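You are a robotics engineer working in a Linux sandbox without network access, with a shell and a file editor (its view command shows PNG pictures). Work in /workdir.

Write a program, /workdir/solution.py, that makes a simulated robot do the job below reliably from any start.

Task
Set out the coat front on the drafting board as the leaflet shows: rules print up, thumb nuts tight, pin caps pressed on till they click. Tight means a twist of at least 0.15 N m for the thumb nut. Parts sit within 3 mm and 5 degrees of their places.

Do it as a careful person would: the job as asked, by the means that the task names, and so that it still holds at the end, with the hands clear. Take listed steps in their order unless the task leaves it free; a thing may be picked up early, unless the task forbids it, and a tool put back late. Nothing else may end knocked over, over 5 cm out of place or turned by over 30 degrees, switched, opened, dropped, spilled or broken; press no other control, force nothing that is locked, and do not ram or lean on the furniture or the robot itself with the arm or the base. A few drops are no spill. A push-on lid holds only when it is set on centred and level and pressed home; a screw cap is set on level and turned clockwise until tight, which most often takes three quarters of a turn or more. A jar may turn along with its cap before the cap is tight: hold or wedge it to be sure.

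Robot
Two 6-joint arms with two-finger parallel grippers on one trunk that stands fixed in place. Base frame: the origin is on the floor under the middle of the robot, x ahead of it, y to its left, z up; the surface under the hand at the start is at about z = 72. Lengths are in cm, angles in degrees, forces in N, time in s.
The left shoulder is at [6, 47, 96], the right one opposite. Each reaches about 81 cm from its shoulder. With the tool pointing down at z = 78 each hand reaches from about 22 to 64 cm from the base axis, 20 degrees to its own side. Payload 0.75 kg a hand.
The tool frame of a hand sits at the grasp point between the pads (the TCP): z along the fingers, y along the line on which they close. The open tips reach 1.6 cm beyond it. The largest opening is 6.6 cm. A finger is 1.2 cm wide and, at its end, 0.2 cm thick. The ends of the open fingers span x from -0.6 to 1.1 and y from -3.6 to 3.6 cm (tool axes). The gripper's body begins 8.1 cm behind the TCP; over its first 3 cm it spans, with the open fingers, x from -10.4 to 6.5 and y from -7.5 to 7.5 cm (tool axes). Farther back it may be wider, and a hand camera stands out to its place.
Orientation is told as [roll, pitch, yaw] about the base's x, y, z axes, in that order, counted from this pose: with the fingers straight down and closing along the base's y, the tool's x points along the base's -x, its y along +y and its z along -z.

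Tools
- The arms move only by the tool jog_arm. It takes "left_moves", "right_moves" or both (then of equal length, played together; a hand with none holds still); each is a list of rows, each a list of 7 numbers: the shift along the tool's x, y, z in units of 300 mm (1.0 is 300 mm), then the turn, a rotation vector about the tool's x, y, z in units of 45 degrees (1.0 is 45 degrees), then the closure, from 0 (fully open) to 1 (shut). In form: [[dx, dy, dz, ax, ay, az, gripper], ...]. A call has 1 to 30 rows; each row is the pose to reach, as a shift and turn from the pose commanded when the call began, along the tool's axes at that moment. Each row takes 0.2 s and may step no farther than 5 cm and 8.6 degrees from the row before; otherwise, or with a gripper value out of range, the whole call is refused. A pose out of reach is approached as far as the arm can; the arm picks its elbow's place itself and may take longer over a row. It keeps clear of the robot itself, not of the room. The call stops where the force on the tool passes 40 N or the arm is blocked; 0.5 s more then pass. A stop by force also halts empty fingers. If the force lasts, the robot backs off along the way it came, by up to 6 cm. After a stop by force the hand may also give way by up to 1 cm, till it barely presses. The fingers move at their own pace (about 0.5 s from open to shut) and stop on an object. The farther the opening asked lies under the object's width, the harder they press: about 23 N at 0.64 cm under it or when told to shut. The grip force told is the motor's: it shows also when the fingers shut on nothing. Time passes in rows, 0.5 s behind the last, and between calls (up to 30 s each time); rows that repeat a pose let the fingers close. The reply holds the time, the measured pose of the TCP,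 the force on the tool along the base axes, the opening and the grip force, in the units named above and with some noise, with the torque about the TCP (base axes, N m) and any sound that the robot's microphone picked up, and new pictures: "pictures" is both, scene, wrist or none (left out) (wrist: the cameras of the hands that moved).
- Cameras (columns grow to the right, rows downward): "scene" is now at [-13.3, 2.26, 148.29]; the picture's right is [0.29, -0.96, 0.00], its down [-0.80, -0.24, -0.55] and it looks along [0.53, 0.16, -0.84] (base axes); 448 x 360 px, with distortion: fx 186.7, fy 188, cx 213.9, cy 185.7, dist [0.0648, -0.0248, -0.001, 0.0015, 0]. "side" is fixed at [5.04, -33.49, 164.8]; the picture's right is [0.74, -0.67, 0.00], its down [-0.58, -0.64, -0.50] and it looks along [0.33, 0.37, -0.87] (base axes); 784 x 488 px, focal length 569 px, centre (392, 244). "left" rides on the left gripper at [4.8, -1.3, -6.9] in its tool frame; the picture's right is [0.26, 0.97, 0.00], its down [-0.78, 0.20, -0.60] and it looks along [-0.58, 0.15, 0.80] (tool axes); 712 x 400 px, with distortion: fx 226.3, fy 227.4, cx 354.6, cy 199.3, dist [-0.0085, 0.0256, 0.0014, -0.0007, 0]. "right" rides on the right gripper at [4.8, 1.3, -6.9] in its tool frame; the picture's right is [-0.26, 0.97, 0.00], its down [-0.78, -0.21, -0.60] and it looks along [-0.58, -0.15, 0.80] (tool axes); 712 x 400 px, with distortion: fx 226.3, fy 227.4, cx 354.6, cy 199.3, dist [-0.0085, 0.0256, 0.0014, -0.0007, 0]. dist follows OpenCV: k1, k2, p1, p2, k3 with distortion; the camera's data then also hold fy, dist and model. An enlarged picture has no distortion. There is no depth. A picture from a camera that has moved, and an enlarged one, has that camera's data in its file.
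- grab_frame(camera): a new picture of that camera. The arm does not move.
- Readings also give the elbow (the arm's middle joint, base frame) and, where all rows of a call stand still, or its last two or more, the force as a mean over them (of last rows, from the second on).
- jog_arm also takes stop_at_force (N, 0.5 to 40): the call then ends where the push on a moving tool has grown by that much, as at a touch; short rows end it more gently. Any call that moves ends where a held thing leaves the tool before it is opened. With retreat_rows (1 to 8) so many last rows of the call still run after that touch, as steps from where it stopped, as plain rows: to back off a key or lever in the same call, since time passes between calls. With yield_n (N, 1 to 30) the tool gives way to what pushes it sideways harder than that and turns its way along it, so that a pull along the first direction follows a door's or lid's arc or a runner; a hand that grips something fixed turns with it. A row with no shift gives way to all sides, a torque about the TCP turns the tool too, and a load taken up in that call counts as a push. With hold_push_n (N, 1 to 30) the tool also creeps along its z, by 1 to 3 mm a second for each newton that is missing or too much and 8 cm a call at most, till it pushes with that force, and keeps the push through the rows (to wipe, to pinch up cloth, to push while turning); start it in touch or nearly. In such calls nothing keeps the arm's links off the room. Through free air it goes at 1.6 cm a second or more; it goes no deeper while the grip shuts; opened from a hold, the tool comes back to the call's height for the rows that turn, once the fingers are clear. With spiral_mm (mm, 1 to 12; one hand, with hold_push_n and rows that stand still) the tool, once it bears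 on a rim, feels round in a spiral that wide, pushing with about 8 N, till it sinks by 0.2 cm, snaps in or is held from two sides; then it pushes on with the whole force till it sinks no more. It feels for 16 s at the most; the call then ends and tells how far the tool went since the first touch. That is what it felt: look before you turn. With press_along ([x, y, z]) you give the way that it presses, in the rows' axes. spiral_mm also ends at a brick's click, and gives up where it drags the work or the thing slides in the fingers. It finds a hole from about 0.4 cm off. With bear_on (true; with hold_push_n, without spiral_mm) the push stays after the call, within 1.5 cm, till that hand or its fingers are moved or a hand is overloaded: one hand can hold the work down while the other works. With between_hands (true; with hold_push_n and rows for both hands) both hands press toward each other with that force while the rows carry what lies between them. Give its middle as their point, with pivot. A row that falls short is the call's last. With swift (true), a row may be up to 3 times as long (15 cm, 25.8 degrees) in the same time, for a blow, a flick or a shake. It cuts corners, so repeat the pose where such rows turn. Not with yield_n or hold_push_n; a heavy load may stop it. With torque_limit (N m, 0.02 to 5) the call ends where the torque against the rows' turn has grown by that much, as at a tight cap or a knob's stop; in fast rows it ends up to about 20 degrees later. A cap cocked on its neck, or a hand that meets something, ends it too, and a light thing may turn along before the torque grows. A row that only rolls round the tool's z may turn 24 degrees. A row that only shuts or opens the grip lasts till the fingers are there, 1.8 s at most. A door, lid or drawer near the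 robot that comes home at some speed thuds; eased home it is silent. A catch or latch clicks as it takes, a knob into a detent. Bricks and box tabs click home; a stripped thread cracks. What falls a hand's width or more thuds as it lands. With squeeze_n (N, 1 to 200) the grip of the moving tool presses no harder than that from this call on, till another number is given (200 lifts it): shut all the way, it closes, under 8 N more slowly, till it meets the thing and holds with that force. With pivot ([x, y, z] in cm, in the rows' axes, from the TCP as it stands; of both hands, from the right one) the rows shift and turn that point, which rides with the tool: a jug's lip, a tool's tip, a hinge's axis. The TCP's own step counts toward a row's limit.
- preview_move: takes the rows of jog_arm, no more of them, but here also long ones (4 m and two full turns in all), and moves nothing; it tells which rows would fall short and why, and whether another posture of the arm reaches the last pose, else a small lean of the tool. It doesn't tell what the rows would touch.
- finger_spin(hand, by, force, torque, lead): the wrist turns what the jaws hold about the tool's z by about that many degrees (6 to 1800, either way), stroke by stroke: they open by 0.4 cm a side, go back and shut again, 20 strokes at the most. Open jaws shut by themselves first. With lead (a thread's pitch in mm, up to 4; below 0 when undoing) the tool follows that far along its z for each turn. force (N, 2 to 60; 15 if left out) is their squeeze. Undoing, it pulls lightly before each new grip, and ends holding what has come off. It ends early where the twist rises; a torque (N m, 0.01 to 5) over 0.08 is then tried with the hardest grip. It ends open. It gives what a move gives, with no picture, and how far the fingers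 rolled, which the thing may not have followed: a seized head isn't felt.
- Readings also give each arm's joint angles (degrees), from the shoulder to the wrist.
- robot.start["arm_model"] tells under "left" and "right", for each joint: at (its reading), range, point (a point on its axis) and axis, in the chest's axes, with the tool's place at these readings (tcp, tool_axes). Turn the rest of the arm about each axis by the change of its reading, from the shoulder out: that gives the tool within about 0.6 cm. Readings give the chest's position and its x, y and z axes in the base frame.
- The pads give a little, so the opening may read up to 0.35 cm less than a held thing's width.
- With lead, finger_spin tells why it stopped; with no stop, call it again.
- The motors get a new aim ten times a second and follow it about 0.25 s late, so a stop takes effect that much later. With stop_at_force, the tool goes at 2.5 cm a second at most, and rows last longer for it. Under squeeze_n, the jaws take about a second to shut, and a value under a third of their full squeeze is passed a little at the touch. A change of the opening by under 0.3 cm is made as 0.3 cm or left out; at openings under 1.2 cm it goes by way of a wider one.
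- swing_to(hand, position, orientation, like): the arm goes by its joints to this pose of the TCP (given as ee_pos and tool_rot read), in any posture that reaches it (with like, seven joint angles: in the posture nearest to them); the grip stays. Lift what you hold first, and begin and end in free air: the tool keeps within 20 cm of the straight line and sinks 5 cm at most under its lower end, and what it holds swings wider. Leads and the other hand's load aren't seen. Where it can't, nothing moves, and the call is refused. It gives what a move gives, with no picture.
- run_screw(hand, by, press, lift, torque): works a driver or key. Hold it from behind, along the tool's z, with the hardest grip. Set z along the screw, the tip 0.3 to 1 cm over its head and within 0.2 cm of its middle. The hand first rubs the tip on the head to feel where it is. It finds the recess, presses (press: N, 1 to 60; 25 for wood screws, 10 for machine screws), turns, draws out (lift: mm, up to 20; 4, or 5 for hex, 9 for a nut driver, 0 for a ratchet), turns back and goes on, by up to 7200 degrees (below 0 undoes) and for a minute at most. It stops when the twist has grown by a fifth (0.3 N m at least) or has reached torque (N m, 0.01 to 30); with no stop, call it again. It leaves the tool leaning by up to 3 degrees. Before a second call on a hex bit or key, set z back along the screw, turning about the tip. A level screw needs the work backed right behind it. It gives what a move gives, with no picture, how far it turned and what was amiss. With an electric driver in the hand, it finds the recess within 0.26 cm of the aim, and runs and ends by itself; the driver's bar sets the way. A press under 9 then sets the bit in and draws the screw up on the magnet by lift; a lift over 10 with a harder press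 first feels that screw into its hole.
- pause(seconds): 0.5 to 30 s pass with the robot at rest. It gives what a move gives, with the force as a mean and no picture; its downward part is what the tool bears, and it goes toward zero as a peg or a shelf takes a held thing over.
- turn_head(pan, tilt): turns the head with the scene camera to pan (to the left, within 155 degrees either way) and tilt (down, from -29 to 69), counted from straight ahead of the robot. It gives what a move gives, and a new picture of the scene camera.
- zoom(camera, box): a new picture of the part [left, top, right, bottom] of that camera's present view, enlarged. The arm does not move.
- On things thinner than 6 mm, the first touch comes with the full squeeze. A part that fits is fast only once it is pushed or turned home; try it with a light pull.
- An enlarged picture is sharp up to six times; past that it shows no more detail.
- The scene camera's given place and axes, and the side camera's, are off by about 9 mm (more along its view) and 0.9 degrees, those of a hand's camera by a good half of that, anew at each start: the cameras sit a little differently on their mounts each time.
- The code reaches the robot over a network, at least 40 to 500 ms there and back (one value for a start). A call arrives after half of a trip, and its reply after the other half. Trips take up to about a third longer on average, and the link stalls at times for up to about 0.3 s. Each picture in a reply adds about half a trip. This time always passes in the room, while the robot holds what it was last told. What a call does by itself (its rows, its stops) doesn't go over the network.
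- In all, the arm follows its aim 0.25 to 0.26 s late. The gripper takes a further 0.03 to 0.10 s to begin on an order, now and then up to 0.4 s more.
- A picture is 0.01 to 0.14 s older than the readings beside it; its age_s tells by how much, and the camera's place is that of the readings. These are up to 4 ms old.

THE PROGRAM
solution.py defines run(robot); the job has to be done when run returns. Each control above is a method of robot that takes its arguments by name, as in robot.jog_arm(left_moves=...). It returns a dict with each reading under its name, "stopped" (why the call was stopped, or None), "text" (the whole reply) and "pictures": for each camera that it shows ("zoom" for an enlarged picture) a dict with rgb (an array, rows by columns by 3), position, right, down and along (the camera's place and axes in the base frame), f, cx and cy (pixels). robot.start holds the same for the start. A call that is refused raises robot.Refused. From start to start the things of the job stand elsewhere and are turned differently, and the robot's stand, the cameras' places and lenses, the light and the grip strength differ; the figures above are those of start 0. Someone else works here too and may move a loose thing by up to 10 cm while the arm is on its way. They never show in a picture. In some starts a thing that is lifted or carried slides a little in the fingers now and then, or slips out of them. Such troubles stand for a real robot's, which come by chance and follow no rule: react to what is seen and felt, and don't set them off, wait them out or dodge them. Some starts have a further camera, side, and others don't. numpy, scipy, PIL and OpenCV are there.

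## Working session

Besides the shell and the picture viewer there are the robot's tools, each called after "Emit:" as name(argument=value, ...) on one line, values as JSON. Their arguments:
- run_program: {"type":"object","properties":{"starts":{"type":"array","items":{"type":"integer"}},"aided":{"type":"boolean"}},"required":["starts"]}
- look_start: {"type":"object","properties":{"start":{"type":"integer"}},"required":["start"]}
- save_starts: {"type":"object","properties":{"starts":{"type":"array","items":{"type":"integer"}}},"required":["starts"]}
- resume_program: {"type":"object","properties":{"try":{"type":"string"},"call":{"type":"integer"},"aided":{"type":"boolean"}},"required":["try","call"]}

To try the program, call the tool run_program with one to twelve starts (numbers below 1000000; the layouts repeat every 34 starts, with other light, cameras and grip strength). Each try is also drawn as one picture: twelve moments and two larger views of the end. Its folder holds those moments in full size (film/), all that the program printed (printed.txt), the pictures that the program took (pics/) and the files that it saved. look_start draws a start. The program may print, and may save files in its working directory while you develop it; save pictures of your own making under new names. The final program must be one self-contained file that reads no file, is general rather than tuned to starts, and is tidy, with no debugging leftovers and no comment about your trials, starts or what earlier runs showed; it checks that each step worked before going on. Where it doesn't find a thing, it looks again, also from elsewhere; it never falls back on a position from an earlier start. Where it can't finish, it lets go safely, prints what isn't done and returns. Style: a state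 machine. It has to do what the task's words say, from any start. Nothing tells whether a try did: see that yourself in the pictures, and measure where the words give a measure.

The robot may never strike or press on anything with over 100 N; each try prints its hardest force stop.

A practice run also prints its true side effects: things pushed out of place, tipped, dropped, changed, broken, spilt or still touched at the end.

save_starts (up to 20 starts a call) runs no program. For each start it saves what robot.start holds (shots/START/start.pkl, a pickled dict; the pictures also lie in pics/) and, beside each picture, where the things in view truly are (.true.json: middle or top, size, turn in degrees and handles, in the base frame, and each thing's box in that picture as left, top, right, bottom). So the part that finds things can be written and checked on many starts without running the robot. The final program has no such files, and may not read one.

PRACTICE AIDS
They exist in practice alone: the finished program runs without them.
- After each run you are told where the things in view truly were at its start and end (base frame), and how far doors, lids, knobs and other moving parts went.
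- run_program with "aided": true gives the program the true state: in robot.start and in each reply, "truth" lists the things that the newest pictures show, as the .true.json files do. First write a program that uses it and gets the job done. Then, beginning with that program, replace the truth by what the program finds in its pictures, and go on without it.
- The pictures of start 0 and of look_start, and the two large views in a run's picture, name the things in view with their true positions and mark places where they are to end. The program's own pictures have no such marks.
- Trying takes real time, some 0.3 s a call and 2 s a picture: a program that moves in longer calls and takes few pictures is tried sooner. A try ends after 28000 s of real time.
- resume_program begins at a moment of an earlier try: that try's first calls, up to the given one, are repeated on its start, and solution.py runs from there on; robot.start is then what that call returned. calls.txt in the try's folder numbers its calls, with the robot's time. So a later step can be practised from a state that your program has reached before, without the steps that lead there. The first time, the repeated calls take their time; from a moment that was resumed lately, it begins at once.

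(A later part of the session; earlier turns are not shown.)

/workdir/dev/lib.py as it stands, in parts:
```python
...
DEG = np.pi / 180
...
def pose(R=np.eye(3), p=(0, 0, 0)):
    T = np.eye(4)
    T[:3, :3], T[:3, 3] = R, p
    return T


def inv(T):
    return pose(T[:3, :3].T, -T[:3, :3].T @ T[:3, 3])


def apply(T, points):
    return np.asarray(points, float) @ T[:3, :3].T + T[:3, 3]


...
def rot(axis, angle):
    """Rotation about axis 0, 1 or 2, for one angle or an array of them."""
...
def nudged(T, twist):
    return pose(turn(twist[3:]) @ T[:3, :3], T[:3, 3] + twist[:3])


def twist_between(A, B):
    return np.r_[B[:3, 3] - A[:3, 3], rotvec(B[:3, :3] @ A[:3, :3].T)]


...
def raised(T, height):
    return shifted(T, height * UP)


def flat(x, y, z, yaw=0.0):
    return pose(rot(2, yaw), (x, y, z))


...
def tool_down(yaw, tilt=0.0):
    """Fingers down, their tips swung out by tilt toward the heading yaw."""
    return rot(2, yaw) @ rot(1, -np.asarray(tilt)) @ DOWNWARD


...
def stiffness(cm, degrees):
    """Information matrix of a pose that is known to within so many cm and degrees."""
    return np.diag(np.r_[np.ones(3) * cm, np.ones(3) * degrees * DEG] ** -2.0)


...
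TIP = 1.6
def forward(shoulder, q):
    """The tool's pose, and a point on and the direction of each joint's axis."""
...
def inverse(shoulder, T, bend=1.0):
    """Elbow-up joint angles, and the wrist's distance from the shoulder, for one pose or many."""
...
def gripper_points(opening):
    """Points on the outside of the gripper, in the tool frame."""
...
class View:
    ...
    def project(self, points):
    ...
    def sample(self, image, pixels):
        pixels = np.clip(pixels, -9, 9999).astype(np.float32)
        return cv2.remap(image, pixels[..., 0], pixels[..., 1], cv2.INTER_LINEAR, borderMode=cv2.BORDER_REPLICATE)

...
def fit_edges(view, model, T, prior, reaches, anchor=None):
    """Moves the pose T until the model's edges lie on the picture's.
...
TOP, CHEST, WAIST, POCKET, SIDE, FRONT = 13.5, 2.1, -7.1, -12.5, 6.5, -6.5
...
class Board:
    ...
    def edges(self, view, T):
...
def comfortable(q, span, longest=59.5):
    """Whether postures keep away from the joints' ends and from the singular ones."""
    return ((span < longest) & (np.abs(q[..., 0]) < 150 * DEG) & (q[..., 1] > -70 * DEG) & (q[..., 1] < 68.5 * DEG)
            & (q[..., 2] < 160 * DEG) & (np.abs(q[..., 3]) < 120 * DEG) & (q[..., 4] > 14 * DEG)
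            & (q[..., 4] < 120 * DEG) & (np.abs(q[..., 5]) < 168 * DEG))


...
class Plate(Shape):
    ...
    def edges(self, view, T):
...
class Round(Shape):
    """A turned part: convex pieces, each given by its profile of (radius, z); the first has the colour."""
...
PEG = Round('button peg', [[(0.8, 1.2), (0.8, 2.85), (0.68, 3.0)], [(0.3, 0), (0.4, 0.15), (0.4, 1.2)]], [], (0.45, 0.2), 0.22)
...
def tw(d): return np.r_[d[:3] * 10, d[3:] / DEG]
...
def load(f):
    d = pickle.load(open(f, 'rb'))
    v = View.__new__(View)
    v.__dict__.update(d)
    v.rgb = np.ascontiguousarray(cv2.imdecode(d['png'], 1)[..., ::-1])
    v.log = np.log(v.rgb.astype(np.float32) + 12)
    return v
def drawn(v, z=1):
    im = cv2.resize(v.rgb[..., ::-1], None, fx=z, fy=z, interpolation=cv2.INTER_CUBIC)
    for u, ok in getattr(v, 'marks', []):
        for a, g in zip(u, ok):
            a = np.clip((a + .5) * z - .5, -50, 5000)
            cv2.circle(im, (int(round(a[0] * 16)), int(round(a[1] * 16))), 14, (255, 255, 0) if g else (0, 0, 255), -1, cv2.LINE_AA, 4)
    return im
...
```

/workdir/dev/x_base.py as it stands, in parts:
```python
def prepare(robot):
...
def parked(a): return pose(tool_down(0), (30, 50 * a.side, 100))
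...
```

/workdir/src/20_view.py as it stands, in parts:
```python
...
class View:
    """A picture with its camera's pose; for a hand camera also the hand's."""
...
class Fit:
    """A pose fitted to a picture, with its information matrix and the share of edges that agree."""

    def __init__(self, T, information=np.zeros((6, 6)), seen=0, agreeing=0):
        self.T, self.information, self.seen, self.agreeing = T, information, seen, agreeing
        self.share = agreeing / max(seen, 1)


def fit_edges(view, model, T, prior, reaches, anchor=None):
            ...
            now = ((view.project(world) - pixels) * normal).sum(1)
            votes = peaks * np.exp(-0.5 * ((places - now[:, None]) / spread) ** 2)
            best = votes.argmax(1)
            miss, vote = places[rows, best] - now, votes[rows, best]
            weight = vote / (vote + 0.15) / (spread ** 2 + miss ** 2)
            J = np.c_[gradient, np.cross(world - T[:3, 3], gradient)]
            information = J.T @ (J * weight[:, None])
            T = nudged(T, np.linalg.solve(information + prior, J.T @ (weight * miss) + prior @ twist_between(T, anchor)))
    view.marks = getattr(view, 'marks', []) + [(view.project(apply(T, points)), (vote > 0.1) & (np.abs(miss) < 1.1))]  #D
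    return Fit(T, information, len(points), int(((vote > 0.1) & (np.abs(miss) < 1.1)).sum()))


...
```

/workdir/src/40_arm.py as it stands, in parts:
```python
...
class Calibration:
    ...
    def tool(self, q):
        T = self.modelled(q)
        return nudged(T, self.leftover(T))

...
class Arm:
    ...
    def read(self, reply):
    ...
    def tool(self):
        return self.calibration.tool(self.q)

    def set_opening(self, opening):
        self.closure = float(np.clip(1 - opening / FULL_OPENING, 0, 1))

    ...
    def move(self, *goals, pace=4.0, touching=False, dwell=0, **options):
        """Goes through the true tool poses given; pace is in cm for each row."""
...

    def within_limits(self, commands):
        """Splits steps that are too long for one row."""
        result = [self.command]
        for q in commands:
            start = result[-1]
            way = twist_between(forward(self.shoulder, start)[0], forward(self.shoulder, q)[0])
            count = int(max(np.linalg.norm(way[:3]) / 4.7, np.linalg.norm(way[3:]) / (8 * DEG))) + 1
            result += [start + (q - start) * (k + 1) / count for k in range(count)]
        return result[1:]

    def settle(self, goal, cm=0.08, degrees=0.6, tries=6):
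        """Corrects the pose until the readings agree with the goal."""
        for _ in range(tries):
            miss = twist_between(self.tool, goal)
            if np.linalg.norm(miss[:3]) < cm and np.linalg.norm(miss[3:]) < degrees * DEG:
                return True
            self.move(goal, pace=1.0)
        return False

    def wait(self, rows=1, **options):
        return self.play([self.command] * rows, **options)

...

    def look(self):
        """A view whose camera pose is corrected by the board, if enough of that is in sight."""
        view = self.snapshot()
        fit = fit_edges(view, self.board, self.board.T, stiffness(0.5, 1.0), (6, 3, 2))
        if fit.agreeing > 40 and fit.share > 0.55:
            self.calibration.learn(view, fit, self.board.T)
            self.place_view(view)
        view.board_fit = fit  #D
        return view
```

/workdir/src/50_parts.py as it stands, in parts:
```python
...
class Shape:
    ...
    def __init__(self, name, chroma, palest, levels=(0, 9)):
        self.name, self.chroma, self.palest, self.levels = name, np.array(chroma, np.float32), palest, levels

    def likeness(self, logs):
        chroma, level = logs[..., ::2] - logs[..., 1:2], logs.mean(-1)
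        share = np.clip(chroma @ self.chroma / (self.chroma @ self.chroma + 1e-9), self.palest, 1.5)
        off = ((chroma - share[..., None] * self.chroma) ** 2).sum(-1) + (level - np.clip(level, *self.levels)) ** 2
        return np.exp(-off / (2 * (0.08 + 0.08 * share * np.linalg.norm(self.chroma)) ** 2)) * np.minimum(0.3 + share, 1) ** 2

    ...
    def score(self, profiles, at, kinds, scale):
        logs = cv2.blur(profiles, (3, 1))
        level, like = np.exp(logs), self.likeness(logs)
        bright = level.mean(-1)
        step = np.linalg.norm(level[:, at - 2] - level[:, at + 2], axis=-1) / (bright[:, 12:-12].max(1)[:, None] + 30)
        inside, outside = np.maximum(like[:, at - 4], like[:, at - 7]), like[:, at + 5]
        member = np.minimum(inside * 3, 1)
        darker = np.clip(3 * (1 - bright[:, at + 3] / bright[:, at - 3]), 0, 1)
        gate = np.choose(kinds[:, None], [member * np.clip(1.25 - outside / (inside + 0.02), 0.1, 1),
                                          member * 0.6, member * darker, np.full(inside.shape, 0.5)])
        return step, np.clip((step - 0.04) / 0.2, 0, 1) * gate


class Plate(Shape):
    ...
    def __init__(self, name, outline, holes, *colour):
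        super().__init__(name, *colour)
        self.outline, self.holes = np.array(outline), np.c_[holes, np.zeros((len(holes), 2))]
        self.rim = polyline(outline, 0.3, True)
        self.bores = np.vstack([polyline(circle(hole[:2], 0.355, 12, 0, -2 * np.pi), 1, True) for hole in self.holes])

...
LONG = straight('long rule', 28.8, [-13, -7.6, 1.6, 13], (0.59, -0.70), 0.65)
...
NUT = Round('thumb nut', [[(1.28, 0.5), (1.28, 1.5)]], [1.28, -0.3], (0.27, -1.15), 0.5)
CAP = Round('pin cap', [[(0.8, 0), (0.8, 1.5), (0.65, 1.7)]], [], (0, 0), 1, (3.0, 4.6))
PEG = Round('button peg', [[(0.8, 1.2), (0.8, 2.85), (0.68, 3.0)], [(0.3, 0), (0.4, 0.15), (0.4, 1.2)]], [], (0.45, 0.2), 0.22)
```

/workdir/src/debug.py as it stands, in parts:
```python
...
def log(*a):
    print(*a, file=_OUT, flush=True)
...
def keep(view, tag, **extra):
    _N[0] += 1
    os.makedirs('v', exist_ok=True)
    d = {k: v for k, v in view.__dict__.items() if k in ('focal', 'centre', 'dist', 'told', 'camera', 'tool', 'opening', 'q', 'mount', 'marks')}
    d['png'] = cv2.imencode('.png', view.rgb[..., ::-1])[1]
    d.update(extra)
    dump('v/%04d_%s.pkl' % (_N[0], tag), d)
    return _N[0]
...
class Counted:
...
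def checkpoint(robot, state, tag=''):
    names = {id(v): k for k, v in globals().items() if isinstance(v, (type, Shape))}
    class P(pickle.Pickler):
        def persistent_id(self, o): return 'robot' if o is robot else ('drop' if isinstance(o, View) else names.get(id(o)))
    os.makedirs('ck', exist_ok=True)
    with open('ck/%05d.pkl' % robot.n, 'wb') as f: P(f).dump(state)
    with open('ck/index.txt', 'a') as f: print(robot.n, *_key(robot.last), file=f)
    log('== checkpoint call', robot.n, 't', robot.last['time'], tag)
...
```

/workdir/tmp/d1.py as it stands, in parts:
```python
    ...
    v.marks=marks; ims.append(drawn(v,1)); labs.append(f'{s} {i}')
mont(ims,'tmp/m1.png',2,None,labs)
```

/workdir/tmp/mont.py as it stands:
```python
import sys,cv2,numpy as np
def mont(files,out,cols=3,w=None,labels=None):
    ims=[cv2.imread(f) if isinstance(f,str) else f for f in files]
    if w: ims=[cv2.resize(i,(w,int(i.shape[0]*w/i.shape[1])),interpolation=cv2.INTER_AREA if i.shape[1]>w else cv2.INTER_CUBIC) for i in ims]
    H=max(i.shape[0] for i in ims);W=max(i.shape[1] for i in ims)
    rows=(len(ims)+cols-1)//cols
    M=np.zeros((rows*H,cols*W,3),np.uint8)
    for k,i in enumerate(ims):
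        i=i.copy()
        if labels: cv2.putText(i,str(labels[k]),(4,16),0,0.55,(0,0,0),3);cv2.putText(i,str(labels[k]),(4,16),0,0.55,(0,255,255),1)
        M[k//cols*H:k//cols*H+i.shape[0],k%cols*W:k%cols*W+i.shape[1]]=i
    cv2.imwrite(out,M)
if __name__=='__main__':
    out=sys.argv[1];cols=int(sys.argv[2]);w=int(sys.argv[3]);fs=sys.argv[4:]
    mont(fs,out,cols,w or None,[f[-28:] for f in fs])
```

```bash
cd /workdir && d=$(ls -d runs/*_start2 | tail -1); echo $d; grep -v ' cal ' $d/out.txt | tail -22; tail -5 $d/calls.txt | cut -c1-200; tail -32 $d/text.txt | cut -c1-400
```

```text
runs/014_start2
board 553 549 [43.63 13.14 74.43] -5.92916287076057
1 1.9 s swing_to
2 3.5 s swing_to
3 4.7 s turn_head
4 4.9 s zoom
right_contact_force: [7.4, 1.0, 2.7]
right_ft_torque: [0.04, 0.12, -0.12]
right_opening: 6.59
right_grasp_force: 0.0
right_joint angles: [-6.8, -20.1, 0.0, 122.8, 0.0, 78.3, -6.9]
right_elbow: [1.29, -46.39, 126.21]
chest position: [0.01, -0.01, 96.01]
chest axes: [[1.0, -0.0001, 0.0], [0.0001, 1.0, 0.0], [0.0, 0.0, 1.0]]
head pan, tilt: [16.9, 55.4]
#3 turn_head {'pan': 10, 'tilt': 52}
time: 4.7
left_ee_pos: [30.01, 49.86, 99.62]
left_tool_rot: [-0.3, 0.9, -0.1]
left_contact_force: [6.6, -0.5, 0.6]
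left_ft_torque: [0.06, 0.08, 0.13]
left_opening: 6.59
left_grasp_force: 0.0
left_joint angles: [-6.9, -20.2, 0.0, 122.9, 0.2, 78.2, -7.1]
left_elbow: [1.31, 46.4, 126.21]
right_ee_pos: [29.96, -49.86, 99.62]
right_tool_rot: [0.1, 1.0, 0.1]
right_contact_force: [8.0, 0.3, 2.5]
right_ft_torque: [0.05, 0.13, -0.11]
right_opening: 6.59
right_grasp_force: 0.0
right_joint angles: [-6.8, -20.2, 0.0, 123.0, 0.0, 78.3, -7.0]
right_elbow: [1.29, -46.39, 126.21]
chest position: [0.01, -0.01, 96.01]
chest axes: [[1.0, 0.0, 0.0], [0.0, 1.0, 0.0], [0.0, 0.0, 1.0]]
head pan, tilt: [10.1, 52.0]
#4 zoom {'camera': 'scene', 'box': [118, 110, 297, 254]}
2.52 times; it has an f, cx and cy of its own
```

```bash
cd /workdir && sed -n '/^def true_things/,/^$/p' dev/x_survey.py >> dev/x_base.py && tail -9 dev/x_base.py && sed -n '/^def run/,$p' dev/x1.py > tmp/a.txt && cat tmp/a.txt > dev/x1.py && sed -i "s#if arg: text+='\\\\n'+open(arg).read()#if arg: text+='\\\\n'+(open('/workdir/dev/x_base.py').read() if 'main' not in arg else '')+open(arg).read()#" build.py && cat build.py && python3 build.py dev/x1.py && python3 -m pyflakes solution.py 2>&1 | head
```

```text
    return pose(R, point - R @ (np.array([4.8, -1.3 * arm.side, -6.9]) + dist * np.array([-0.3, 0.08 * arm.side, 0.95])))
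def true_things(robot, board):
    st = robot.start['truth'] + robot.grab_frame(camera='scene')['truth']
    seen = {}
    for t in st: seen[(t['name'], tuple(np.round(t['centre'])))] = t
    b = [t for t in seen.values() if t['name'] == 'drafting board'][0]
    E = board.T @ inv(flat(*b['centre'][:2], BOARD_Z, b['yaw'] * DEG))
    return [(t['name'], E @ flat(*t['centre'], t['yaw'] * DEG), t['tilt']) for t in seen.values()]

import sys,glob,re
# build.py [experiment.py | --final]: joins src/NN_*.py into solution.py
text=''.join(open(f).read() for f in sorted(glob.glob('/workdir/src/[0-9]*.py')))
arg=sys.argv[1] if len(sys.argv)>1 else ''
if arg=='--final':
    text=''.join(l for l in text.splitlines(True) if not l.rstrip().endswith('#D'))
else:
    text+=open('/workdir/src/debug.py').read()
    open('/workdir/dev/lib.py','w').write(text)
    if arg: text+='\n'+(open('/workdir/dev/x_base.py').read() if 'main' not in arg else '')+open(arg).read()
open('/workdir/solution.py','w').write(text)
compile(text,'solution.py','exec')
print(len(text.splitlines()),'lines')
1021 lines
python3.13: No module named pyflakes
```

Emit:
run_program(starts=[0,2], aided=true)

```text
start 0: the program crashed; ended at 226 s after 62 calls; force stops 0; side effects: none; picture: runs/015_start0/film.png
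truly, at the start (base frame, cm): drafting board middle [42.4, 11.6, 74.2], turned 85.0 degrees; long drafting rule middle [44.5, 51.7, 73.8], turned -2.0 degrees; long drafting rule middle [44.2, 46.5, 73.8], turned -2.0 degrees; top line rule middle [43.8, 36.1, 73.8], turned -2.0 degrees; chest line rule middle [51.0, -16.0, 73.8], turned 0.0 degrees; waist line rule middle [51.0, -11.0, 73.8], turned 0.0 degrees; pocket line rule middle [51.0, -21.0, 73.8], turned 0.0 degrees; lapel rule middle [44.0, 41.3, 73.8], turned -2.0 degrees; armhole template middle [51.6, -28.1, 73.8], turned 0.0 degrees; button peg middle [30.1, -31.7, 74.3], turned 168.0 degrees; button peg middle [27.5, -17.6, 73.5], turned 36.0 degrees; thumb nut middle [39.5, -11.5, 73.5], turned 90.0 degrees; thumb nut middle [39.5, -17.5, 73.5], turned 90.0 degrees; thumb nut middle [39.5, -23.5, 73.5], turned 90.0 degrees; thumb nut middle [40.9, -28.7, 73.5], turned -175.0 degrees; pin cap middle [34.8, -10.9, 73.6], turned 90.0 degrees
truly, at the end (base frame, cm): drafting board middle [42.4, 11.6, 74.2], turned 85.0 degrees; long drafting rule middle [44.5, 51.7, 73.8], turned -2.0 degrees; long drafting rule middle [44.2, 46.5, 73.8], turned -2.0 degrees; top line rule middle [43.8, 36.1, 73.8], turned -2.0 degrees; chest line rule middle [51.0, -16.0, 73.8], turned 0.0 degrees; waist line rule middle [51.0, -11.0, 73.8], turned 0.0 degrees; pocket line rule middle [51.0, -21.0, 73.8], turned 0.0 degrees; lapel rule middle [44.0, 41.3, 73.8], turned -2.0 degrees; armhole template middle [51.6, -28.1, 73.8], turned 0.0 degrees; button peg middle [30.1, -31.7, 74.3], turned 168.0 degrees; button peg middle [27.5, -17.6, 73.5], turned 36.0 degrees; thumb nut middle [39.5, -11.5, 73.5], turned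 90.0 degrees; thumb nut middle [39.5, -17.5, 73.5], turned 90.0 degrees; thumb nut middle [39.5, -23.5, 73.5], turned 90.0 degrees; thumb nut middle [40.9, -28.7, 73.5], turned -175.0 degrees; pin cap middle [34.8, -10.9, 73.6], turned 90.0 degrees
Traceback (most recent call last):
  File "solution.py", line 1018, in run
    R.move(G, pictures='wrist')
    ~~~~~~^^^^^^^^^^^^^^^^^^^^^
  File "solution.py", line 563, in move
    whole = self.play(self.within_limits(commands) + commands[-1:] * dwell, **options)
  File "solution.py", line 521, in play
    reply = self.call('jog_arm', **{self.name + '_moves': rows}, **options)
  File "solution.py", line 500, in call
    self.read(getattr(self.robot, control)(**arguments))
              ~~~~~~~~~~~~~~~~~~~~~~~~~~~~^^^^^^^^^^^^^
  File "solution.py", line 942, in call
    try: r = getattr(self._robot, name)(**a)
             ~~~~~~~~~~~~~~~~~~~~~~~~~~^^^^^
Refused: row 5 steps farther than a row can; nothing moved

start 2: the program crashed; ended at 228 s after 66 calls; force stops 0; side effects: none; picture: runs/015_start2/film.png
truly, at the start (base frame, cm): drafting board middle [43.7, 12.3, 74.2], turned -6.0 degrees; long drafting rule middle [43.2, 51.2, 73.8], turned -4.0 degrees; long drafting rule middle [42.8, 46.0, 73.8], turned -4.0 degrees; top line rule middle [42.0, 35.6, 73.8], turned -4.0 degrees; chest line rule middle [50.7, -15.0, 73.8], turned -2.0 degrees; waist line rule middle [50.9, -10.1, 73.8], turned -2.0 degrees; pocket line rule middle [50.5, -20.0, 73.8], turned -2.0 degrees; lapel rule middle [42.4, 40.8, 73.8], turned -4.0 degrees; armhole template middle [50.8, -27.1, 73.8], turned -2.0 degrees; button peg middle [33.6, -21.7, 73.6], turned -79.0 degrees; button peg middle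 [29.3, -25.7, 74.3], turned -88.0 degrees; thumb nut middle [39.4, -10.1, 73.5], turned 88.0 degrees; thumb nut middle [39.2, -16.1, 73.5], turned 88.0 degrees; thumb nut middle [38.9, -22.1, 73.5], turned 88.0 degrees; thumb nut middle [38.7, -28.1, 73.5], turned 88.0 degrees; pin cap middle [34.7, -9.4, 73.6], turned 88.0 degrees
truly, at the end (base frame, cm): drafting board middle [43.7, 12.3, 74.2], turned -6.0 degrees; long drafting rule middle [43.2, 51.2, 73.8], turned -4.0 degrees; long drafting rule middle [42.8, 46.0, 73.8], turned -4.0 degrees; top line rule middle [42.0, 35.6, 73.8], turned -4.0 degrees; chest line rule middle [50.7, -15.0, 73.8], turned -2.0 degrees; waist line rule middle [50.9, -10.1, 73.8], turned -2.0 degrees; pocket line rule middle [50.5, -20.0, 73.8], turned -2.0 degrees; lapel rule middle [42.4, 40.8, 73.8], turned -4.0 degrees; armhole template middle [50.8, -27.1, 73.8], turned -2.0 degrees; button peg middle [33.6, -21.7, 73.6], turned -79.0 degrees; button peg middle [29.3, -25.7, 74.3], turned -88.0 degrees; thumb nut middle [39.4, -10.1, 73.5], turned 88.0 degrees; thumb nut middle [39.2, -16.1, 73.5], turned 88.0 degrees; thumb nut middle [38.9, -22.1, 73.5], turned 88.0 degrees; thumb nut middle [38.7, -28.1, 73.5], turned 88.0 degrees; pin cap middle [34.7, -9.4, 73.6], turned 88.0 degrees
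Traceback (most recent call last):
  File "solution.py", line 1018, in run
    R.move(G, pictures='wrist')
    ~~~~~~^^^^^^^^^^^^^^^^^^^^^
  File "solution.py", line 563, in move
    whole = self.play(self.within_limits(commands) + commands[-1:] * dwell, **options)
  File "solution.py", line 521, in play
    reply = self.call('jog_arm', **{self.name + '_moves': rows}, **options)
  File "solution.py", line 500, in call
    self.read(getattr(self.robot, control)(**arguments))
              ~~~~~~~~~~~~~~~~~~~~~~~~~~~~^^^^^^^^^^^^^
  File "solution.py", line 942, in call
    try: r = getattr(self._robot, name)(**a)
             ~~~~~~~~~~~~~~~~~~~~~~~~~~^^^^^
Refused: row 1 steps farther than a row can; nothing moved
```

```bash
cd /workdir && d=$(ls -d runs/*_start2 | tail -1); echo $d; grep -v ' cal ' $d/out.txt | tail -22; tail -5 $d/calls.txt | cut -c1-200; grep checkp runs/015*/out.txt
```

```text
runs/015_start2
board 553 549 [43.63 13.14 74.43] -5.92916287076057
left x [ 0.11  0.1   0.02  0.9  -1.48 -0.99] [-1.62  0.89 -9.22  0.19 -0.19 -0.17] [-9.28  4.88  0.11  0.2  -0.15  0.07] 
 [[ 0.06  0.06 -0.02  0.11 -0.15 -0.09]
 [ 0.   -1.38 -0.2  -0.65 -0.41  0.  ]
 [ 0.41  0.53  0.43  0.16  0.1   0.27]]
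right x [ 0.38  0.08 -0.38 -0.3  -0.48 -0.76] [ 1.27  0.35  7.27 -0.26  0.33  0.18] [ 1.59  4.62  0.09 -0.06  0.1   0.24] 
 [[ 0.    0.06 -0.42  0.    0.29  0.15]
 [ 0.   -1.08 -0.25 -0.36 -0.53  0.  ]
 [ 0.24  0.7   0.51  0.16  0.13  0.49]]
== checkpoint call 40 t 155.2 calibrated
31 button peg 90 (398, 712, 3) [1127.5 1127.5] [383.2 632. ] [-0.4   0.3  -0.3  -0.09 -0.03  0.21]
33 button peg 90 (398, 712, 3) [1255.2 1255.2] [439.1 857.7] [-0.2  -0.1   0.   -0.11  0.12  0.01]
35 button peg 90 (398, 712, 3) [1207. 1207.] [435.9 840.1] [ 0.1  -0.1   0.   -0.02 -0.01  0.03]
37 button peg 0 (398, 712, 3) [1126.2 1126.2] [415.5 611.6] [ 0.  -0.1  0.  -0.  -0.  -0. ]
39 button peg 0 (398, 712, 3) [1187.9 1187.9] [534.1 780.8] [ 0.  0.  0. -0.  0.  0.]
41 button peg 0 (398, 712, 3) [1084.5 1084.5] [ 331.5 1055.3] [ 0.    0.2   0.   -0.   -0.01  0.07]
43 pin cap 0 (398, 712, 3) [1349. 1349.] [1189.6  422.9] [ 0.2   0.2   0.2   0.04 -0.04  0.01]
45 pin cap 0 (398, 712, 3) [1365.9 1365.9] [841.4 753.6] [ 0.  0.  0. -0.  0. -0.]
47 pin cap 0 (398, 712, 3) [1365.9 1365.9] [973.7 603.2] [ 0.    0.    0.    0.01 -0.01  0.  ]
REFUSED jog_arm row 1 steps farther than a row can; nothing moved
61 222.4 s zoom
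62 224.0 s jog_arm
63 226.3 s jog_arm
64 227.4 s jog_arm
65 227.6 s zoom
runs/015_start0/out.txt:== checkpoint call 45 t 178.9 calibrated
runs/015_start2/out.txt:== checkpoint call 40 t 155.2 calibrated
```

```bash
cd /workdir && cat > tmp/v2.py <<'E'
import sys,glob,os
os.environ['OFFLINE']='1'
sys.path[:0]=['dev','tmp']
from lib import *
from mont import mont
fs=[f for p in sys.argv[3:] for f in sorted(glob.glob(p))]
mont([drawn(load(f)) for f in fs],'tmp/m1.png',int(sys.argv[1]),int(sys.argv[2]) or None,[f[5:8]+f[14:].replace('/v/',' ')[:-4] for f in fs])
E
python3 tmp/v2.py 4 400 'runs/015_start[02]/v/*_z.pkl'
```

```text
(no output)
```

View /workdir/tmp/m1.png

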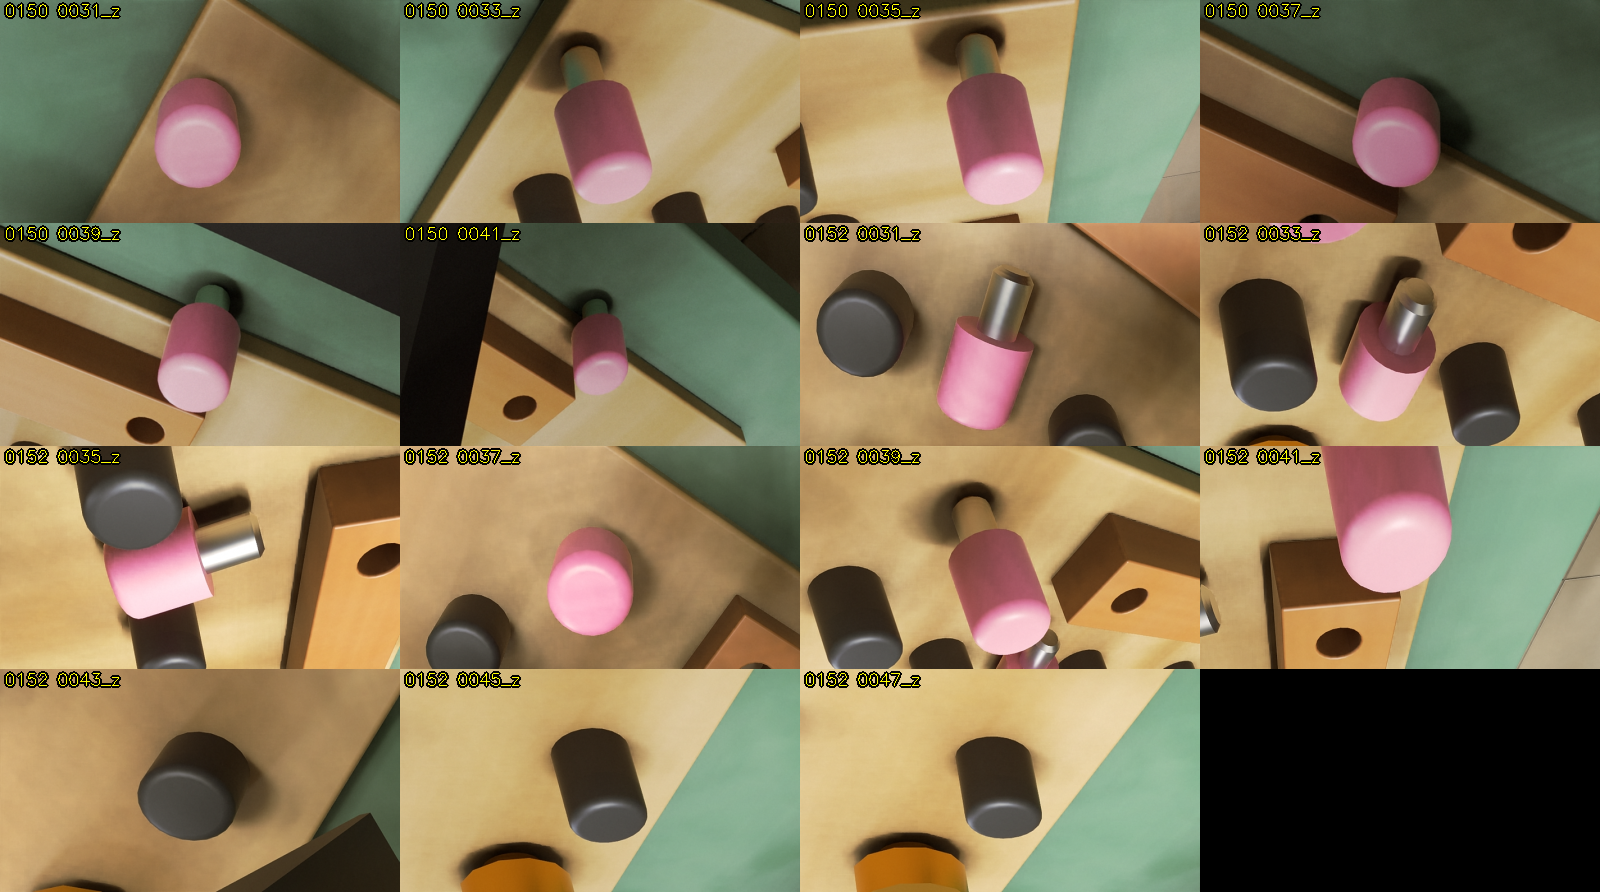

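```bash
cd /workdir && cat > tmp/p1.py <<'E'
import sys,glob,os
os.environ['OFFLINE']='1'
sys.path[:0]=['dev','tmp']
from lib import *
from mont import mont
from scipy.optimize import minimize
def rounded(r,z0,z1,c): return [(r,z0)]+[(r-c+c*np.cos(a),z1-c+c*np.sin(a)) for a in np.radians([0,30,60,90])]
def peg(p): return Round('p',[rounded(.8,p[0],p[1],p[2]),[(p[3]-p[4],0),(p[3],p[5]),(p[3],p[0])]],[],(0.45,0.2),0.15)
def cap(p): return Round('c',[rounded(.8,0,p[0],p[1])],[],(0,0),1,(3.0,4.6))
def cost(v,sh,T):
    pts,al,out,k=sh.edges(v,T); u=v.project(apply(T,pts)); t=v.project(apply(T,pts+1e-3*al))-u; t/=np.linalg.norm(t,axis=1,keepdims=True); n=t[:,::-1]*[-1,1]
    im=cv2.GaussianBlur(v.rgb.astype(np.float32),(0,0),1.2)
    g=np.linalg.norm(v.sample(im,(u+n)[:,None])-v.sample(im,(u-n)[:,None]),axis=-1)
    return -np.sqrt(g).mean()
def study(make,p0,items):
    Ts=[]
    for v,T0 in items:
        best=max((fit_edges(v,make(p0),nudged(T0,np.r_[np.random.randn(3)*.15,0,0,0]),stiffness(1,5),(40,20,10,5,3,2)) for _ in range(8)),key=lambda f:f.agreeing)
        Ts.append(best.T)
    p=np.array(p0,float)
    for it in range(6):
        def f(q):
            sh=make(q); return sum(cost(v,sh,fit_edges(v,sh,T,stiffness(1,5),(3,)).T) for (v,_),T in zip(items,Ts))
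        for j in range(len(p)):
            c=[p+np.eye(len(p))[j]*d*(.6**it) for d in (-.1,-.05,0,.05,.1)]
            p=min(c,key=f)
        Ts=[fit_edges(v,make(p),T,stiffness(1,5),(5,3,2)).T for (v,_),T in zip(items,Ts)]
        print(np.round(p,3).tolist(),f(p))
    ims=[]
    for (v,T0),T in zip(items,Ts):
        v.marks=[]; F=fit_edges(v,make(p),T,stiffness(1,5),(2,)); ims.append(drawn(v)); print(F.seen,F.share,tw(twist_between(T0,F.T)))
    return ims
L=lambda s,n: load(f'runs/015_start{s}/v/{n:04d}_z.pkl')
items=[(v,v.target@flat(0,0,-1.5)) for v in (L(0,33),L(0,35),L(2,39),L(0,31))]
for n in (31,35):
    v=L(2,n); c=v.target[:3,3]
    items.append((v,max((pose(rot(2,a)@rot(1,np.pi/2),c)@flat(0,0,-1.5) for a in np.radians(np.arange(0,360,10))),key=lambda T:fit_edges(v,PEG,T,stiffness(1,5),(40,20,10,5,3)).agreeing)))
ims=study(peg,[1.2,3.0,.2,.4,.1,.15],items)
ims+=study(cap,[1.7,.2],[(v,v.target@flat(0,0,-.85)) for v in (L(2,43),L(2,45),L(2,47))])
mont(ims,'tmp/m1.png',3,560)
E
python3 build.py; time python3 tmp/p1.py
```

```text
973 lines
[1.25, 3.0, 0.2, 0.4, 0.2, 0.1] -35.64837
[1.22, 2.97, 0.2, 0.4, 0.2, 0.1] -36.356506
[1.22, 2.988, 0.236, 0.4, 0.164, 0.1] -36.501038
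[1.209, 2.988, 0.236, 0.4, 0.164, 0.1] -36.614567
[1.209, 2.988, 0.249, 0.4, 0.17, 0.1] -36.526993
[1.201, 2.988, 0.249, 0.4, 0.163, 0.092] -36.647156
70 0.9714285714285714 [ 2.84  0.4  -0.36  0.62 -0.99  9.61]
70 0.9714285714285714 [ 2.32  1.11 -0.15  1.11  0.04  5.65]
70 0.8857142857142857 [ 3.62 -0.11 -0.09  0.97 -1.17 -4.28]
59 0.7966101694915254 [ 2.14  0.05 -0.42 -0.09 -0.06 -3.86]
75 0.7466666666666667 [ 3.08 -1.35  0.77 -1.06  1.7   1.78]
75 0.5733333333333334 [ 3.39 -3.96 -0.58  0.35  1.57 14.41]
[1.7, 0.2] -25.81459
[1.7, 0.2] -25.765995
[1.7, 0.182] -25.773338
[1.689, 0.171] -26.114891
[1.689, 0.165] -26.156776
[1.685, 0.161] -26.172604
58 0.27586206896551724 [ 1.27 -0.67 -0.08 -0.32  0.26  0.98]
59 0.288135593220339 [ 1.89  0.07  0.38  0.2  -0.26 -4.09]
59 0.3050847457627119 [ 1.68  0.13  0.42  0.33 -0.54 -5.79]
real	0m10.906s
user	0m9.288s
sys	0m1.748s
```

View /workdir/tmp/m1.png

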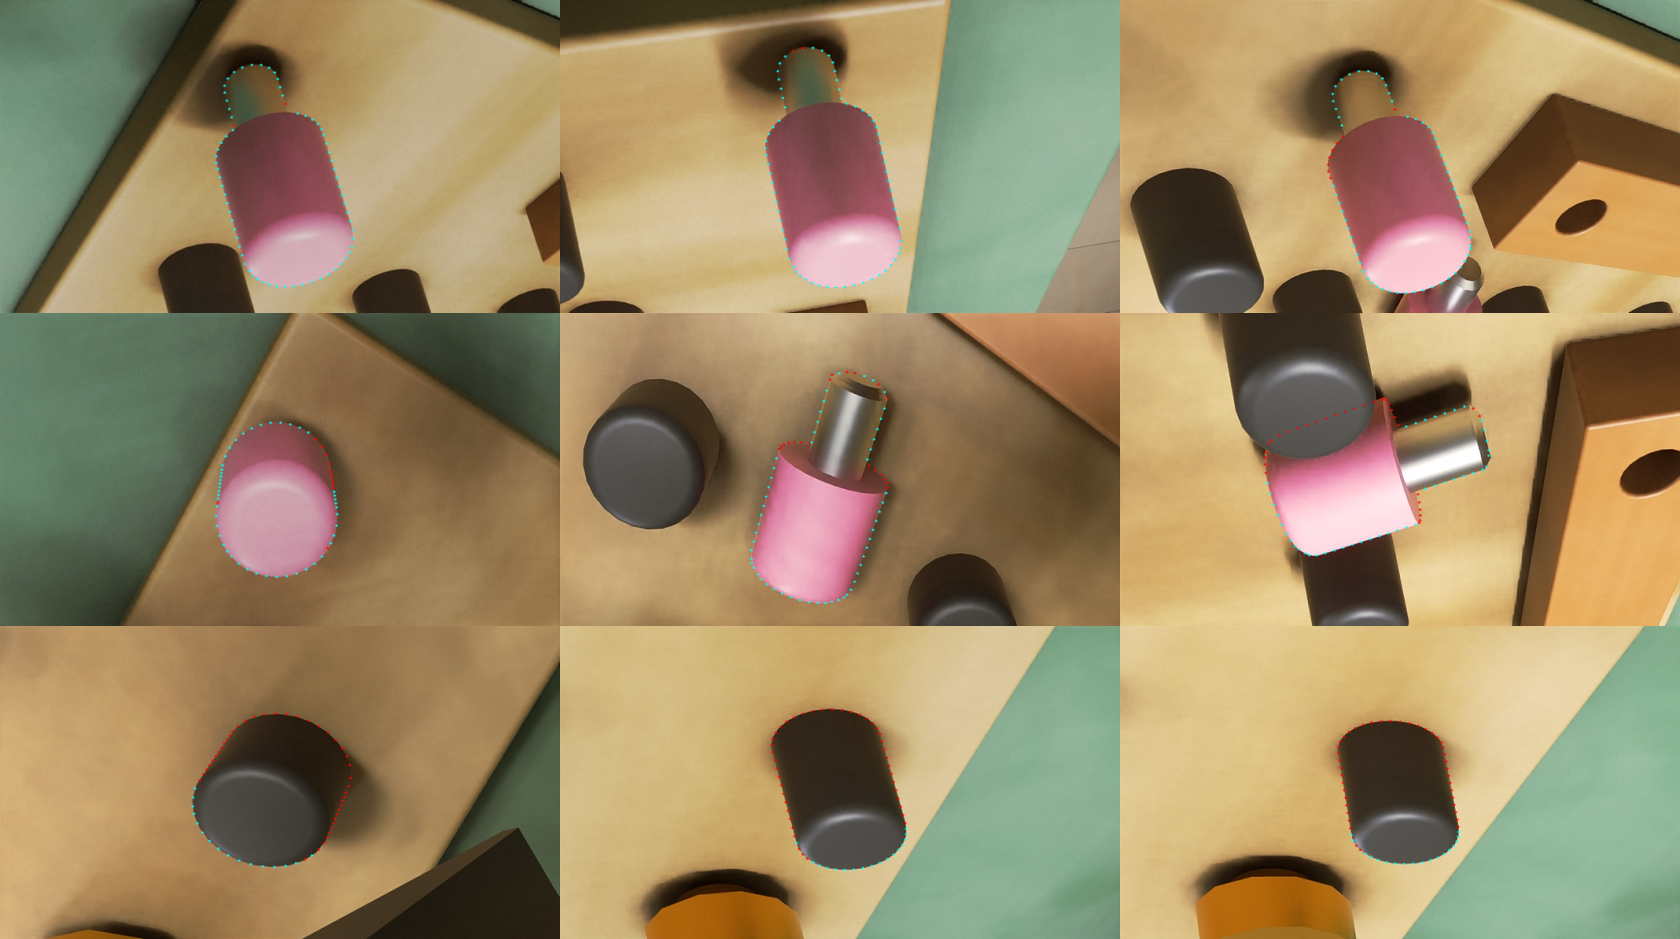

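```bash
cd /workdir && python3 - <<'E'
import re
def sub(f,a,b):
    t=open(f).read(); assert t.count(a)==1,(f,a,t.count(a)); open(f,'w').write(t.replace(a,b))
f='src/50_parts.py'
sub(f,'def likeness(self, logs):','def likeness(self, logs, slack=1.0):')
sub(f,"""        return np.exp(-off / (2 * (0.08 + 0.08 * share * np.linalg.norm(self.chroma)) ** 2)) * np.minimum(0.3 + share, 1) ** 2""",
"""        spread = slack * (0.09 + 0.07 * share * np.linalg.norm(self.chroma))
        return np.exp(-0.5 * off / spread ** 2) * np.minimum(0.3 + share, 1) ** 2""")
sub(f,'self.likeness(logs)\n        bright','self.likeness(logs, 2.3)\n        bright')
sub(f,'np.clip(1.25 - outside / (inside + 0.02), 0.1, 1)','np.clip(1.3 - outside / (inside + 0.02), 0.2, 1)')
sub(f,"""CAP = Round('pin cap', [[(0.8, 0), (0.8, 1.5), (0.65, 1.7)]], [], (0, 0), 1, (3.0, 4.6))
PEG = Round('button peg', [[(0.8, 1.2), (0.8, 2.85), (0.68, 3.0)], [(0.3, 0), (0.4, 0.15), (0.4, 1.2)]], [], (0.45, 0.2), 0.22)
""","""CAP = Round('pin cap', [[(0.8, 0), (0.8, 1.5), (0.773, 1.6), (0.7, 1.673), (0.6, 1.7)]], [], (0, 0), 1, (3.0, 4.6))
PEG = Round('button peg', [[(0.8, 1.2), (0.8, 2.75), (0.767, 2.875), (0.675, 2.967), (0.55, 3.0)],
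                           [(0.26, 0), (0.4, 0.1), (0.4, 1.2)]], [], (0.45, 0.2), 0.22)
""")
f='src/40_arm.py'
t=open(f).read()
a=t.index('    def within_limits'); b=t.index('    def settle')
t=t[:a]+'''    def within_limits(self, commands):
        """Halves the steps that are too long for one row."""
        result, waiting = [self.command], commands[::-1]
        while waiting:
            way = twist_between(forward(self.shoulder, result[-1])[0], forward(self.shoulder, waiting[-1])[0])
            if np.linalg.norm(way[:3]) < 4.7 and np.linalg.norm(way[3:]) < 8 * DEG:
                result.append(waiting.pop())
            else:
                waiting.append((result[-1] + waiting[-1]) / 2)
        return result[1:]

'''+t[b:]
a=t.index('    def look(self)')
t=t[:a]+'''    def enlarge(self, view, point, radius):
        """An enlarged picture of what lies within radius of a point; the hand has not moved since view."""
        half = np.clip(radius * view.focal[0] / max(apply(inv(view.camera), point)[2], 3), 34, 150) * np.array([1.78, 1])
        corner = np.clip(view.project(point) - half, 0, np.array(view.rgb.shape[1::-1]) - 2 * half)
        box = np.r_[corner, corner + 2 * half].astype(int).tolist()
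        close = View(self.robot.zoom(camera=self.name, box=box)['pictures']['zoom'])
        drift = view.camera @ inv(view.told) @ close.told @ inv(view.camera)
        close.camera, close.tool, close.opening = drift @ view.camera, drift @ view.tool, view.opening
        return close

'''+t[a:]
open(f,'w').write(t)
f='src/20_view.py'
sub(f,'''    def __init__(self, T, information=np.zeros((6, 6)), seen=0, agreeing=0):
        self.T, self.information, self.seen, self.agreeing = T, information, seen, agreeing
        self.share = agreeing / max(seen, 1)
''','''    def __init__(self, T, information=np.zeros((6, 6)), kinds=np.zeros(0, int), agrees=np.zeros(0, bool)):
        self.T, self.information, self.kinds, self.agrees = T, information, kinds, agrees
        self.seen, self.agreeing = len(agrees), int(agrees.sum())
        self.share = self.agreeing / max(self.seen, 1)
''')
sub(f,'''    view.marks = getattr(view, 'marks', []) + [(view.project(apply(T, points)), (vote > 0.1) & (np.abs(miss) < 1.1))]  #D
    return Fit(T, information, len(points), int(((vote > 0.1) & (np.abs(miss) < 1.1)).sum()))''',
'''    agrees = (vote > 0.1) & (np.abs(miss) < 1.0 + view.focal[0] / 2000)
    view.marks = getattr(view, 'marks', []) + [(view.project(apply(T, points)), agrees)]  #D
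    return Fit(T, information, kinds, agrees)''')
E
cat >> dev/x_base.py <<'E'
def find(things, name, k=0): return [T for n, T, _ in things if n == name][k]
def hold_at(x, z, yaw, tilt):
    R = tool_down(yaw * DEG, tilt * DEG)
    low = (gripper_points(2) @ R.T)[:12, 2].min()
    return pose(R, np.array([x, 0, z - low]) - TIP * R[:, 2] * [1, 1, 0])
def status(a, tag, *more):
    log(tag, 't', a.reply['time'], 'tcp', a.tool[:3, 3], 'F', a.force, 'Tq', a.reply[a.name + '_ft_torque'], 'open', a.opening, 'grip', a.reply[a.name + '_grasp_force'], a.reply['stopped'], *more)
def refit(a, shape, P, tag, prior=stiffness(.5, 3), reaches=(12, 6, 3, 2), zoom=False):
    v = a.look()
    if zoom: v = a.enlarge(v, apply(P, [0, 0, shape.middle]), 2.0); reaches = (40, 20, 10, 5, 3, 2)
    f = fit_edges(v, shape, P, prior, reaches)
    log(keep(v, tag), tag, f.seen, '%.2f' % f.share, 'moved', tw(twist_between(P, f.T)), 'at', f.T[:3, 3])
    return f.T, v
def in_hand(a, shape, H, tag, zoom=False):
    a.board.covers.append((shape, a.tool @ inv(H)))
    v = a.look(); bf = v.board_fit
    a.board.covers.pop()
    if zoom: v = a.enlarge(v, apply(v.tool @ inv(H), [0, 0, shape.middle]), 1.8)
    f = fit_edges(v, shape, v.tool @ inv(H), stiffness(.3, 3), (40, 20, 10, 5, 3, 2) if zoom else (10, 5, 3, 2))
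    H2 = inv(f.T) @ v.tool
    log(keep(v, tag), tag, f.seen, '%.2f' % f.share, 'hold change', tw(twist_between(H, H2)), 'board', bf.seen, bf.agreeing, tw(twist_between(a.board.T, bf.T)))
    return H2
def pick(a, shape, P, H, width):
    a.set_opening(width + 1.4)
    a.move(raised(P @ H, 12), dwell=1, pictures='wrist')
    P, _ = refit(a, shape, P, 'far', np.diag(np.r_[1, 1, .3, DEG, DEG, 5 * DEG] ** -2.))
    a.move(raised(P @ H, 3), dwell=1, pictures='wrist')
    P, _ = refit(a, shape, P, 'near', np.diag(np.r_[1, 1, .2, DEG, DEG, 5 * DEG] ** -2.))
    a.move(P @ H, pace=1.5); a.settle(P @ H, 0.1, 1, 3); status(a, 'down', tw(twist_between(P @ H, a.tool)))
    a.set_opening(0); a.wait(3); status(a, 'shut', tw(twist_between(P @ H, a.tool)))
    H = inv(P) @ a.tool
    a.move(raised(a.tool, 5), pace=2, pictures='wrist'); status(a, 'lifted')
    return in_hand(a, shape, H, 'lifted', isinstance(shape, Round))
def best_hold(a, P, G, xs, yaws, tilts, z):
    best = None
    for x in xs:
        for yaw in yaws:
            for tilt in tilts:
                H = hold_at(x, z, yaw, tilt)
                q, span = inverse(a.shoulder, np.array([P @ H, raised(P @ H, 6), G @ H, raised(G @ H, 4)]))
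                c = abs(tilt) + 2 * abs(x - 2 * np.cos(yaw * DEG) * -1) + .05 * np.abs(q[:, 5] / DEG).max()
                if comfortable(q, span, 59).all() and (best is None or c < best[0]): best = (c, x, yaw, tilt, span, H)
    log('hold', best and best[:5])
    return best and best[-1]
E
cat > dev/x2.py <<'E'
def run(robot):
    robot = Counted(robot)
    S = prepare(robot); L, R, board, things = S['L'], S['R'], S['board'], S['things']
    a = L
    for k, y in ((1, FRONT), (0, SIDE)):
        P = find(things, 'long drafting rule', k) @ flat(0, 0, -.2)
        G = board.T @ flat(.5, y, 0)
        H = best_hold(a, P, G, range(-5, 6), (0, 180), range(-30, 35, 5), 0.05)
        H = pick(a, LONG, P, H, 2.0)
        a.move(raised(G, 5) @ H, raised(G, 2.7) @ H, dwell=1, pictures='wrist')
        H = in_hand(a, LONG, H, 'over')
        a.settle(raised(G, 2.6) @ H); a.wait(pictures='wrist')
        H = in_hand(a, LONG, H, 'settled')
        status(a, 'start', tw(twist_between(G, a.tool @ inv(H))))
        checkpoint(robot, dict(S, H=H, G=G), 'over')
        for z in np.arange(2.3, 0, -.3):
            a.move(raised(G, z) @ H, pace=.5, touching=True, pictures='wrist'); status(a, 'z %.1f' % z, tw(twist_between(raised(G, z), a.tool @ inv(H))))
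            if z > 1.3 or z < .3: H2 = in_hand(a, LONG, H, 'going')
            if (a.tool @ inv(H))[2, 3] - 74 - z > .6: break
        a.set_opening(3.2); a.wait(3); a.move(raised(a.tool, 8), pace=2, pictures='wrist')
        refit(a, LONG, G, 'placed')
        board.covers.append((LONG, G))
    a.move(parked(a))
    checkpoint(robot, S, 'longs')
E
python3 build.py dev/x2.py
```

```text
1092 lines
```

Emit:
resume_program(try="015_start0", call=45, aided=true)

```text
start 0: the program ran to its end; ended at 258 s after 50 calls; force stops 0; side effects: none; picture: runs/016_start0/film.png
truly, at the start (base frame, cm): drafting board middle [42.4, 11.6, 74.2], turned 85.0 degrees; long drafting rule middle [44.5, 51.7, 73.8], turned -2.0 degrees; long drafting rule middle [44.2, 46.5, 73.8], turned -2.0 degrees; top line rule middle [43.8, 36.1, 73.8], turned -2.0 degrees; chest line rule middle [51.0, -16.0, 73.8], turned 0.0 degrees; waist line rule middle [51.0, -11.0, 73.8], turned 0.0 degrees; pocket line rule middle [51.0, -21.0, 73.8], turned 0.0 degrees; lapel rule middle [44.0, 41.3, 73.8], turned -2.0 degrees; armhole template middle [51.6, -28.1, 73.8], turned 0.0 degrees; button peg middle [30.1, -31.7, 74.3], turned 168.0 degrees; button peg middle [27.5, -17.6, 73.5], turned 36.0 degrees; thumb nut middle [39.5, -11.5, 73.5], turned 90.0 degrees; thumb nut middle [39.5, -17.5, 73.5], turned 90.0 degrees; thumb nut middle [39.5, -23.5, 73.5], turned 90.0 degrees; thumb nut middle [40.9, -28.7, 73.5], turned -175.0 degrees; pin cap middle [34.8, -10.9, 73.6], turned 90.0 degrees
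truly, at the end (base frame, cm): drafting board middle [42.4, 11.6, 74.2], turned 85.0 degrees; long drafting rule middle [36.0, 12.6, 74.6], turned 85.0 degrees; long drafting rule middle [48.9, 11.4, 74.2], turned 85.0 degrees; top line rule middle [43.8, 36.1, 73.8], turned -2.0 degrees; chest line rule middle [51.0, -16.0, 73.8], turned 0.0 degrees; waist line rule middle [51.0, -11.0, 73.8], turned 0.0 degrees; pocket line rule middle [51.0, -21.0, 73.8], turned 0.0 degrees; lapel rule middle [44.0, 41.3, 73.8], turned -2.0 degrees; armhole template middle [51.6, -28.1, 73.8], turned 0.0 degrees; button peg middle [30.1, -31.7, 74.3], turned 168.0 degrees; button peg middle [27.5, -17.6, 73.5], turned 36.0 degrees; thumb nut middle [39.5, -11.5, 73.5], turned 90.0 degrees; thumb nut middle [39.5, -17.5, 73.5], turned 90.0 degrees; thumb nut middle [39.5, -23.5, 73.5], turned 90.0 degrees; thumb nut middle [40.9, -28.7, 73.5], turned -175.0 degrees; pin cap middle [34.8, -10.9, 73.6], turned 90.0 degrees
```

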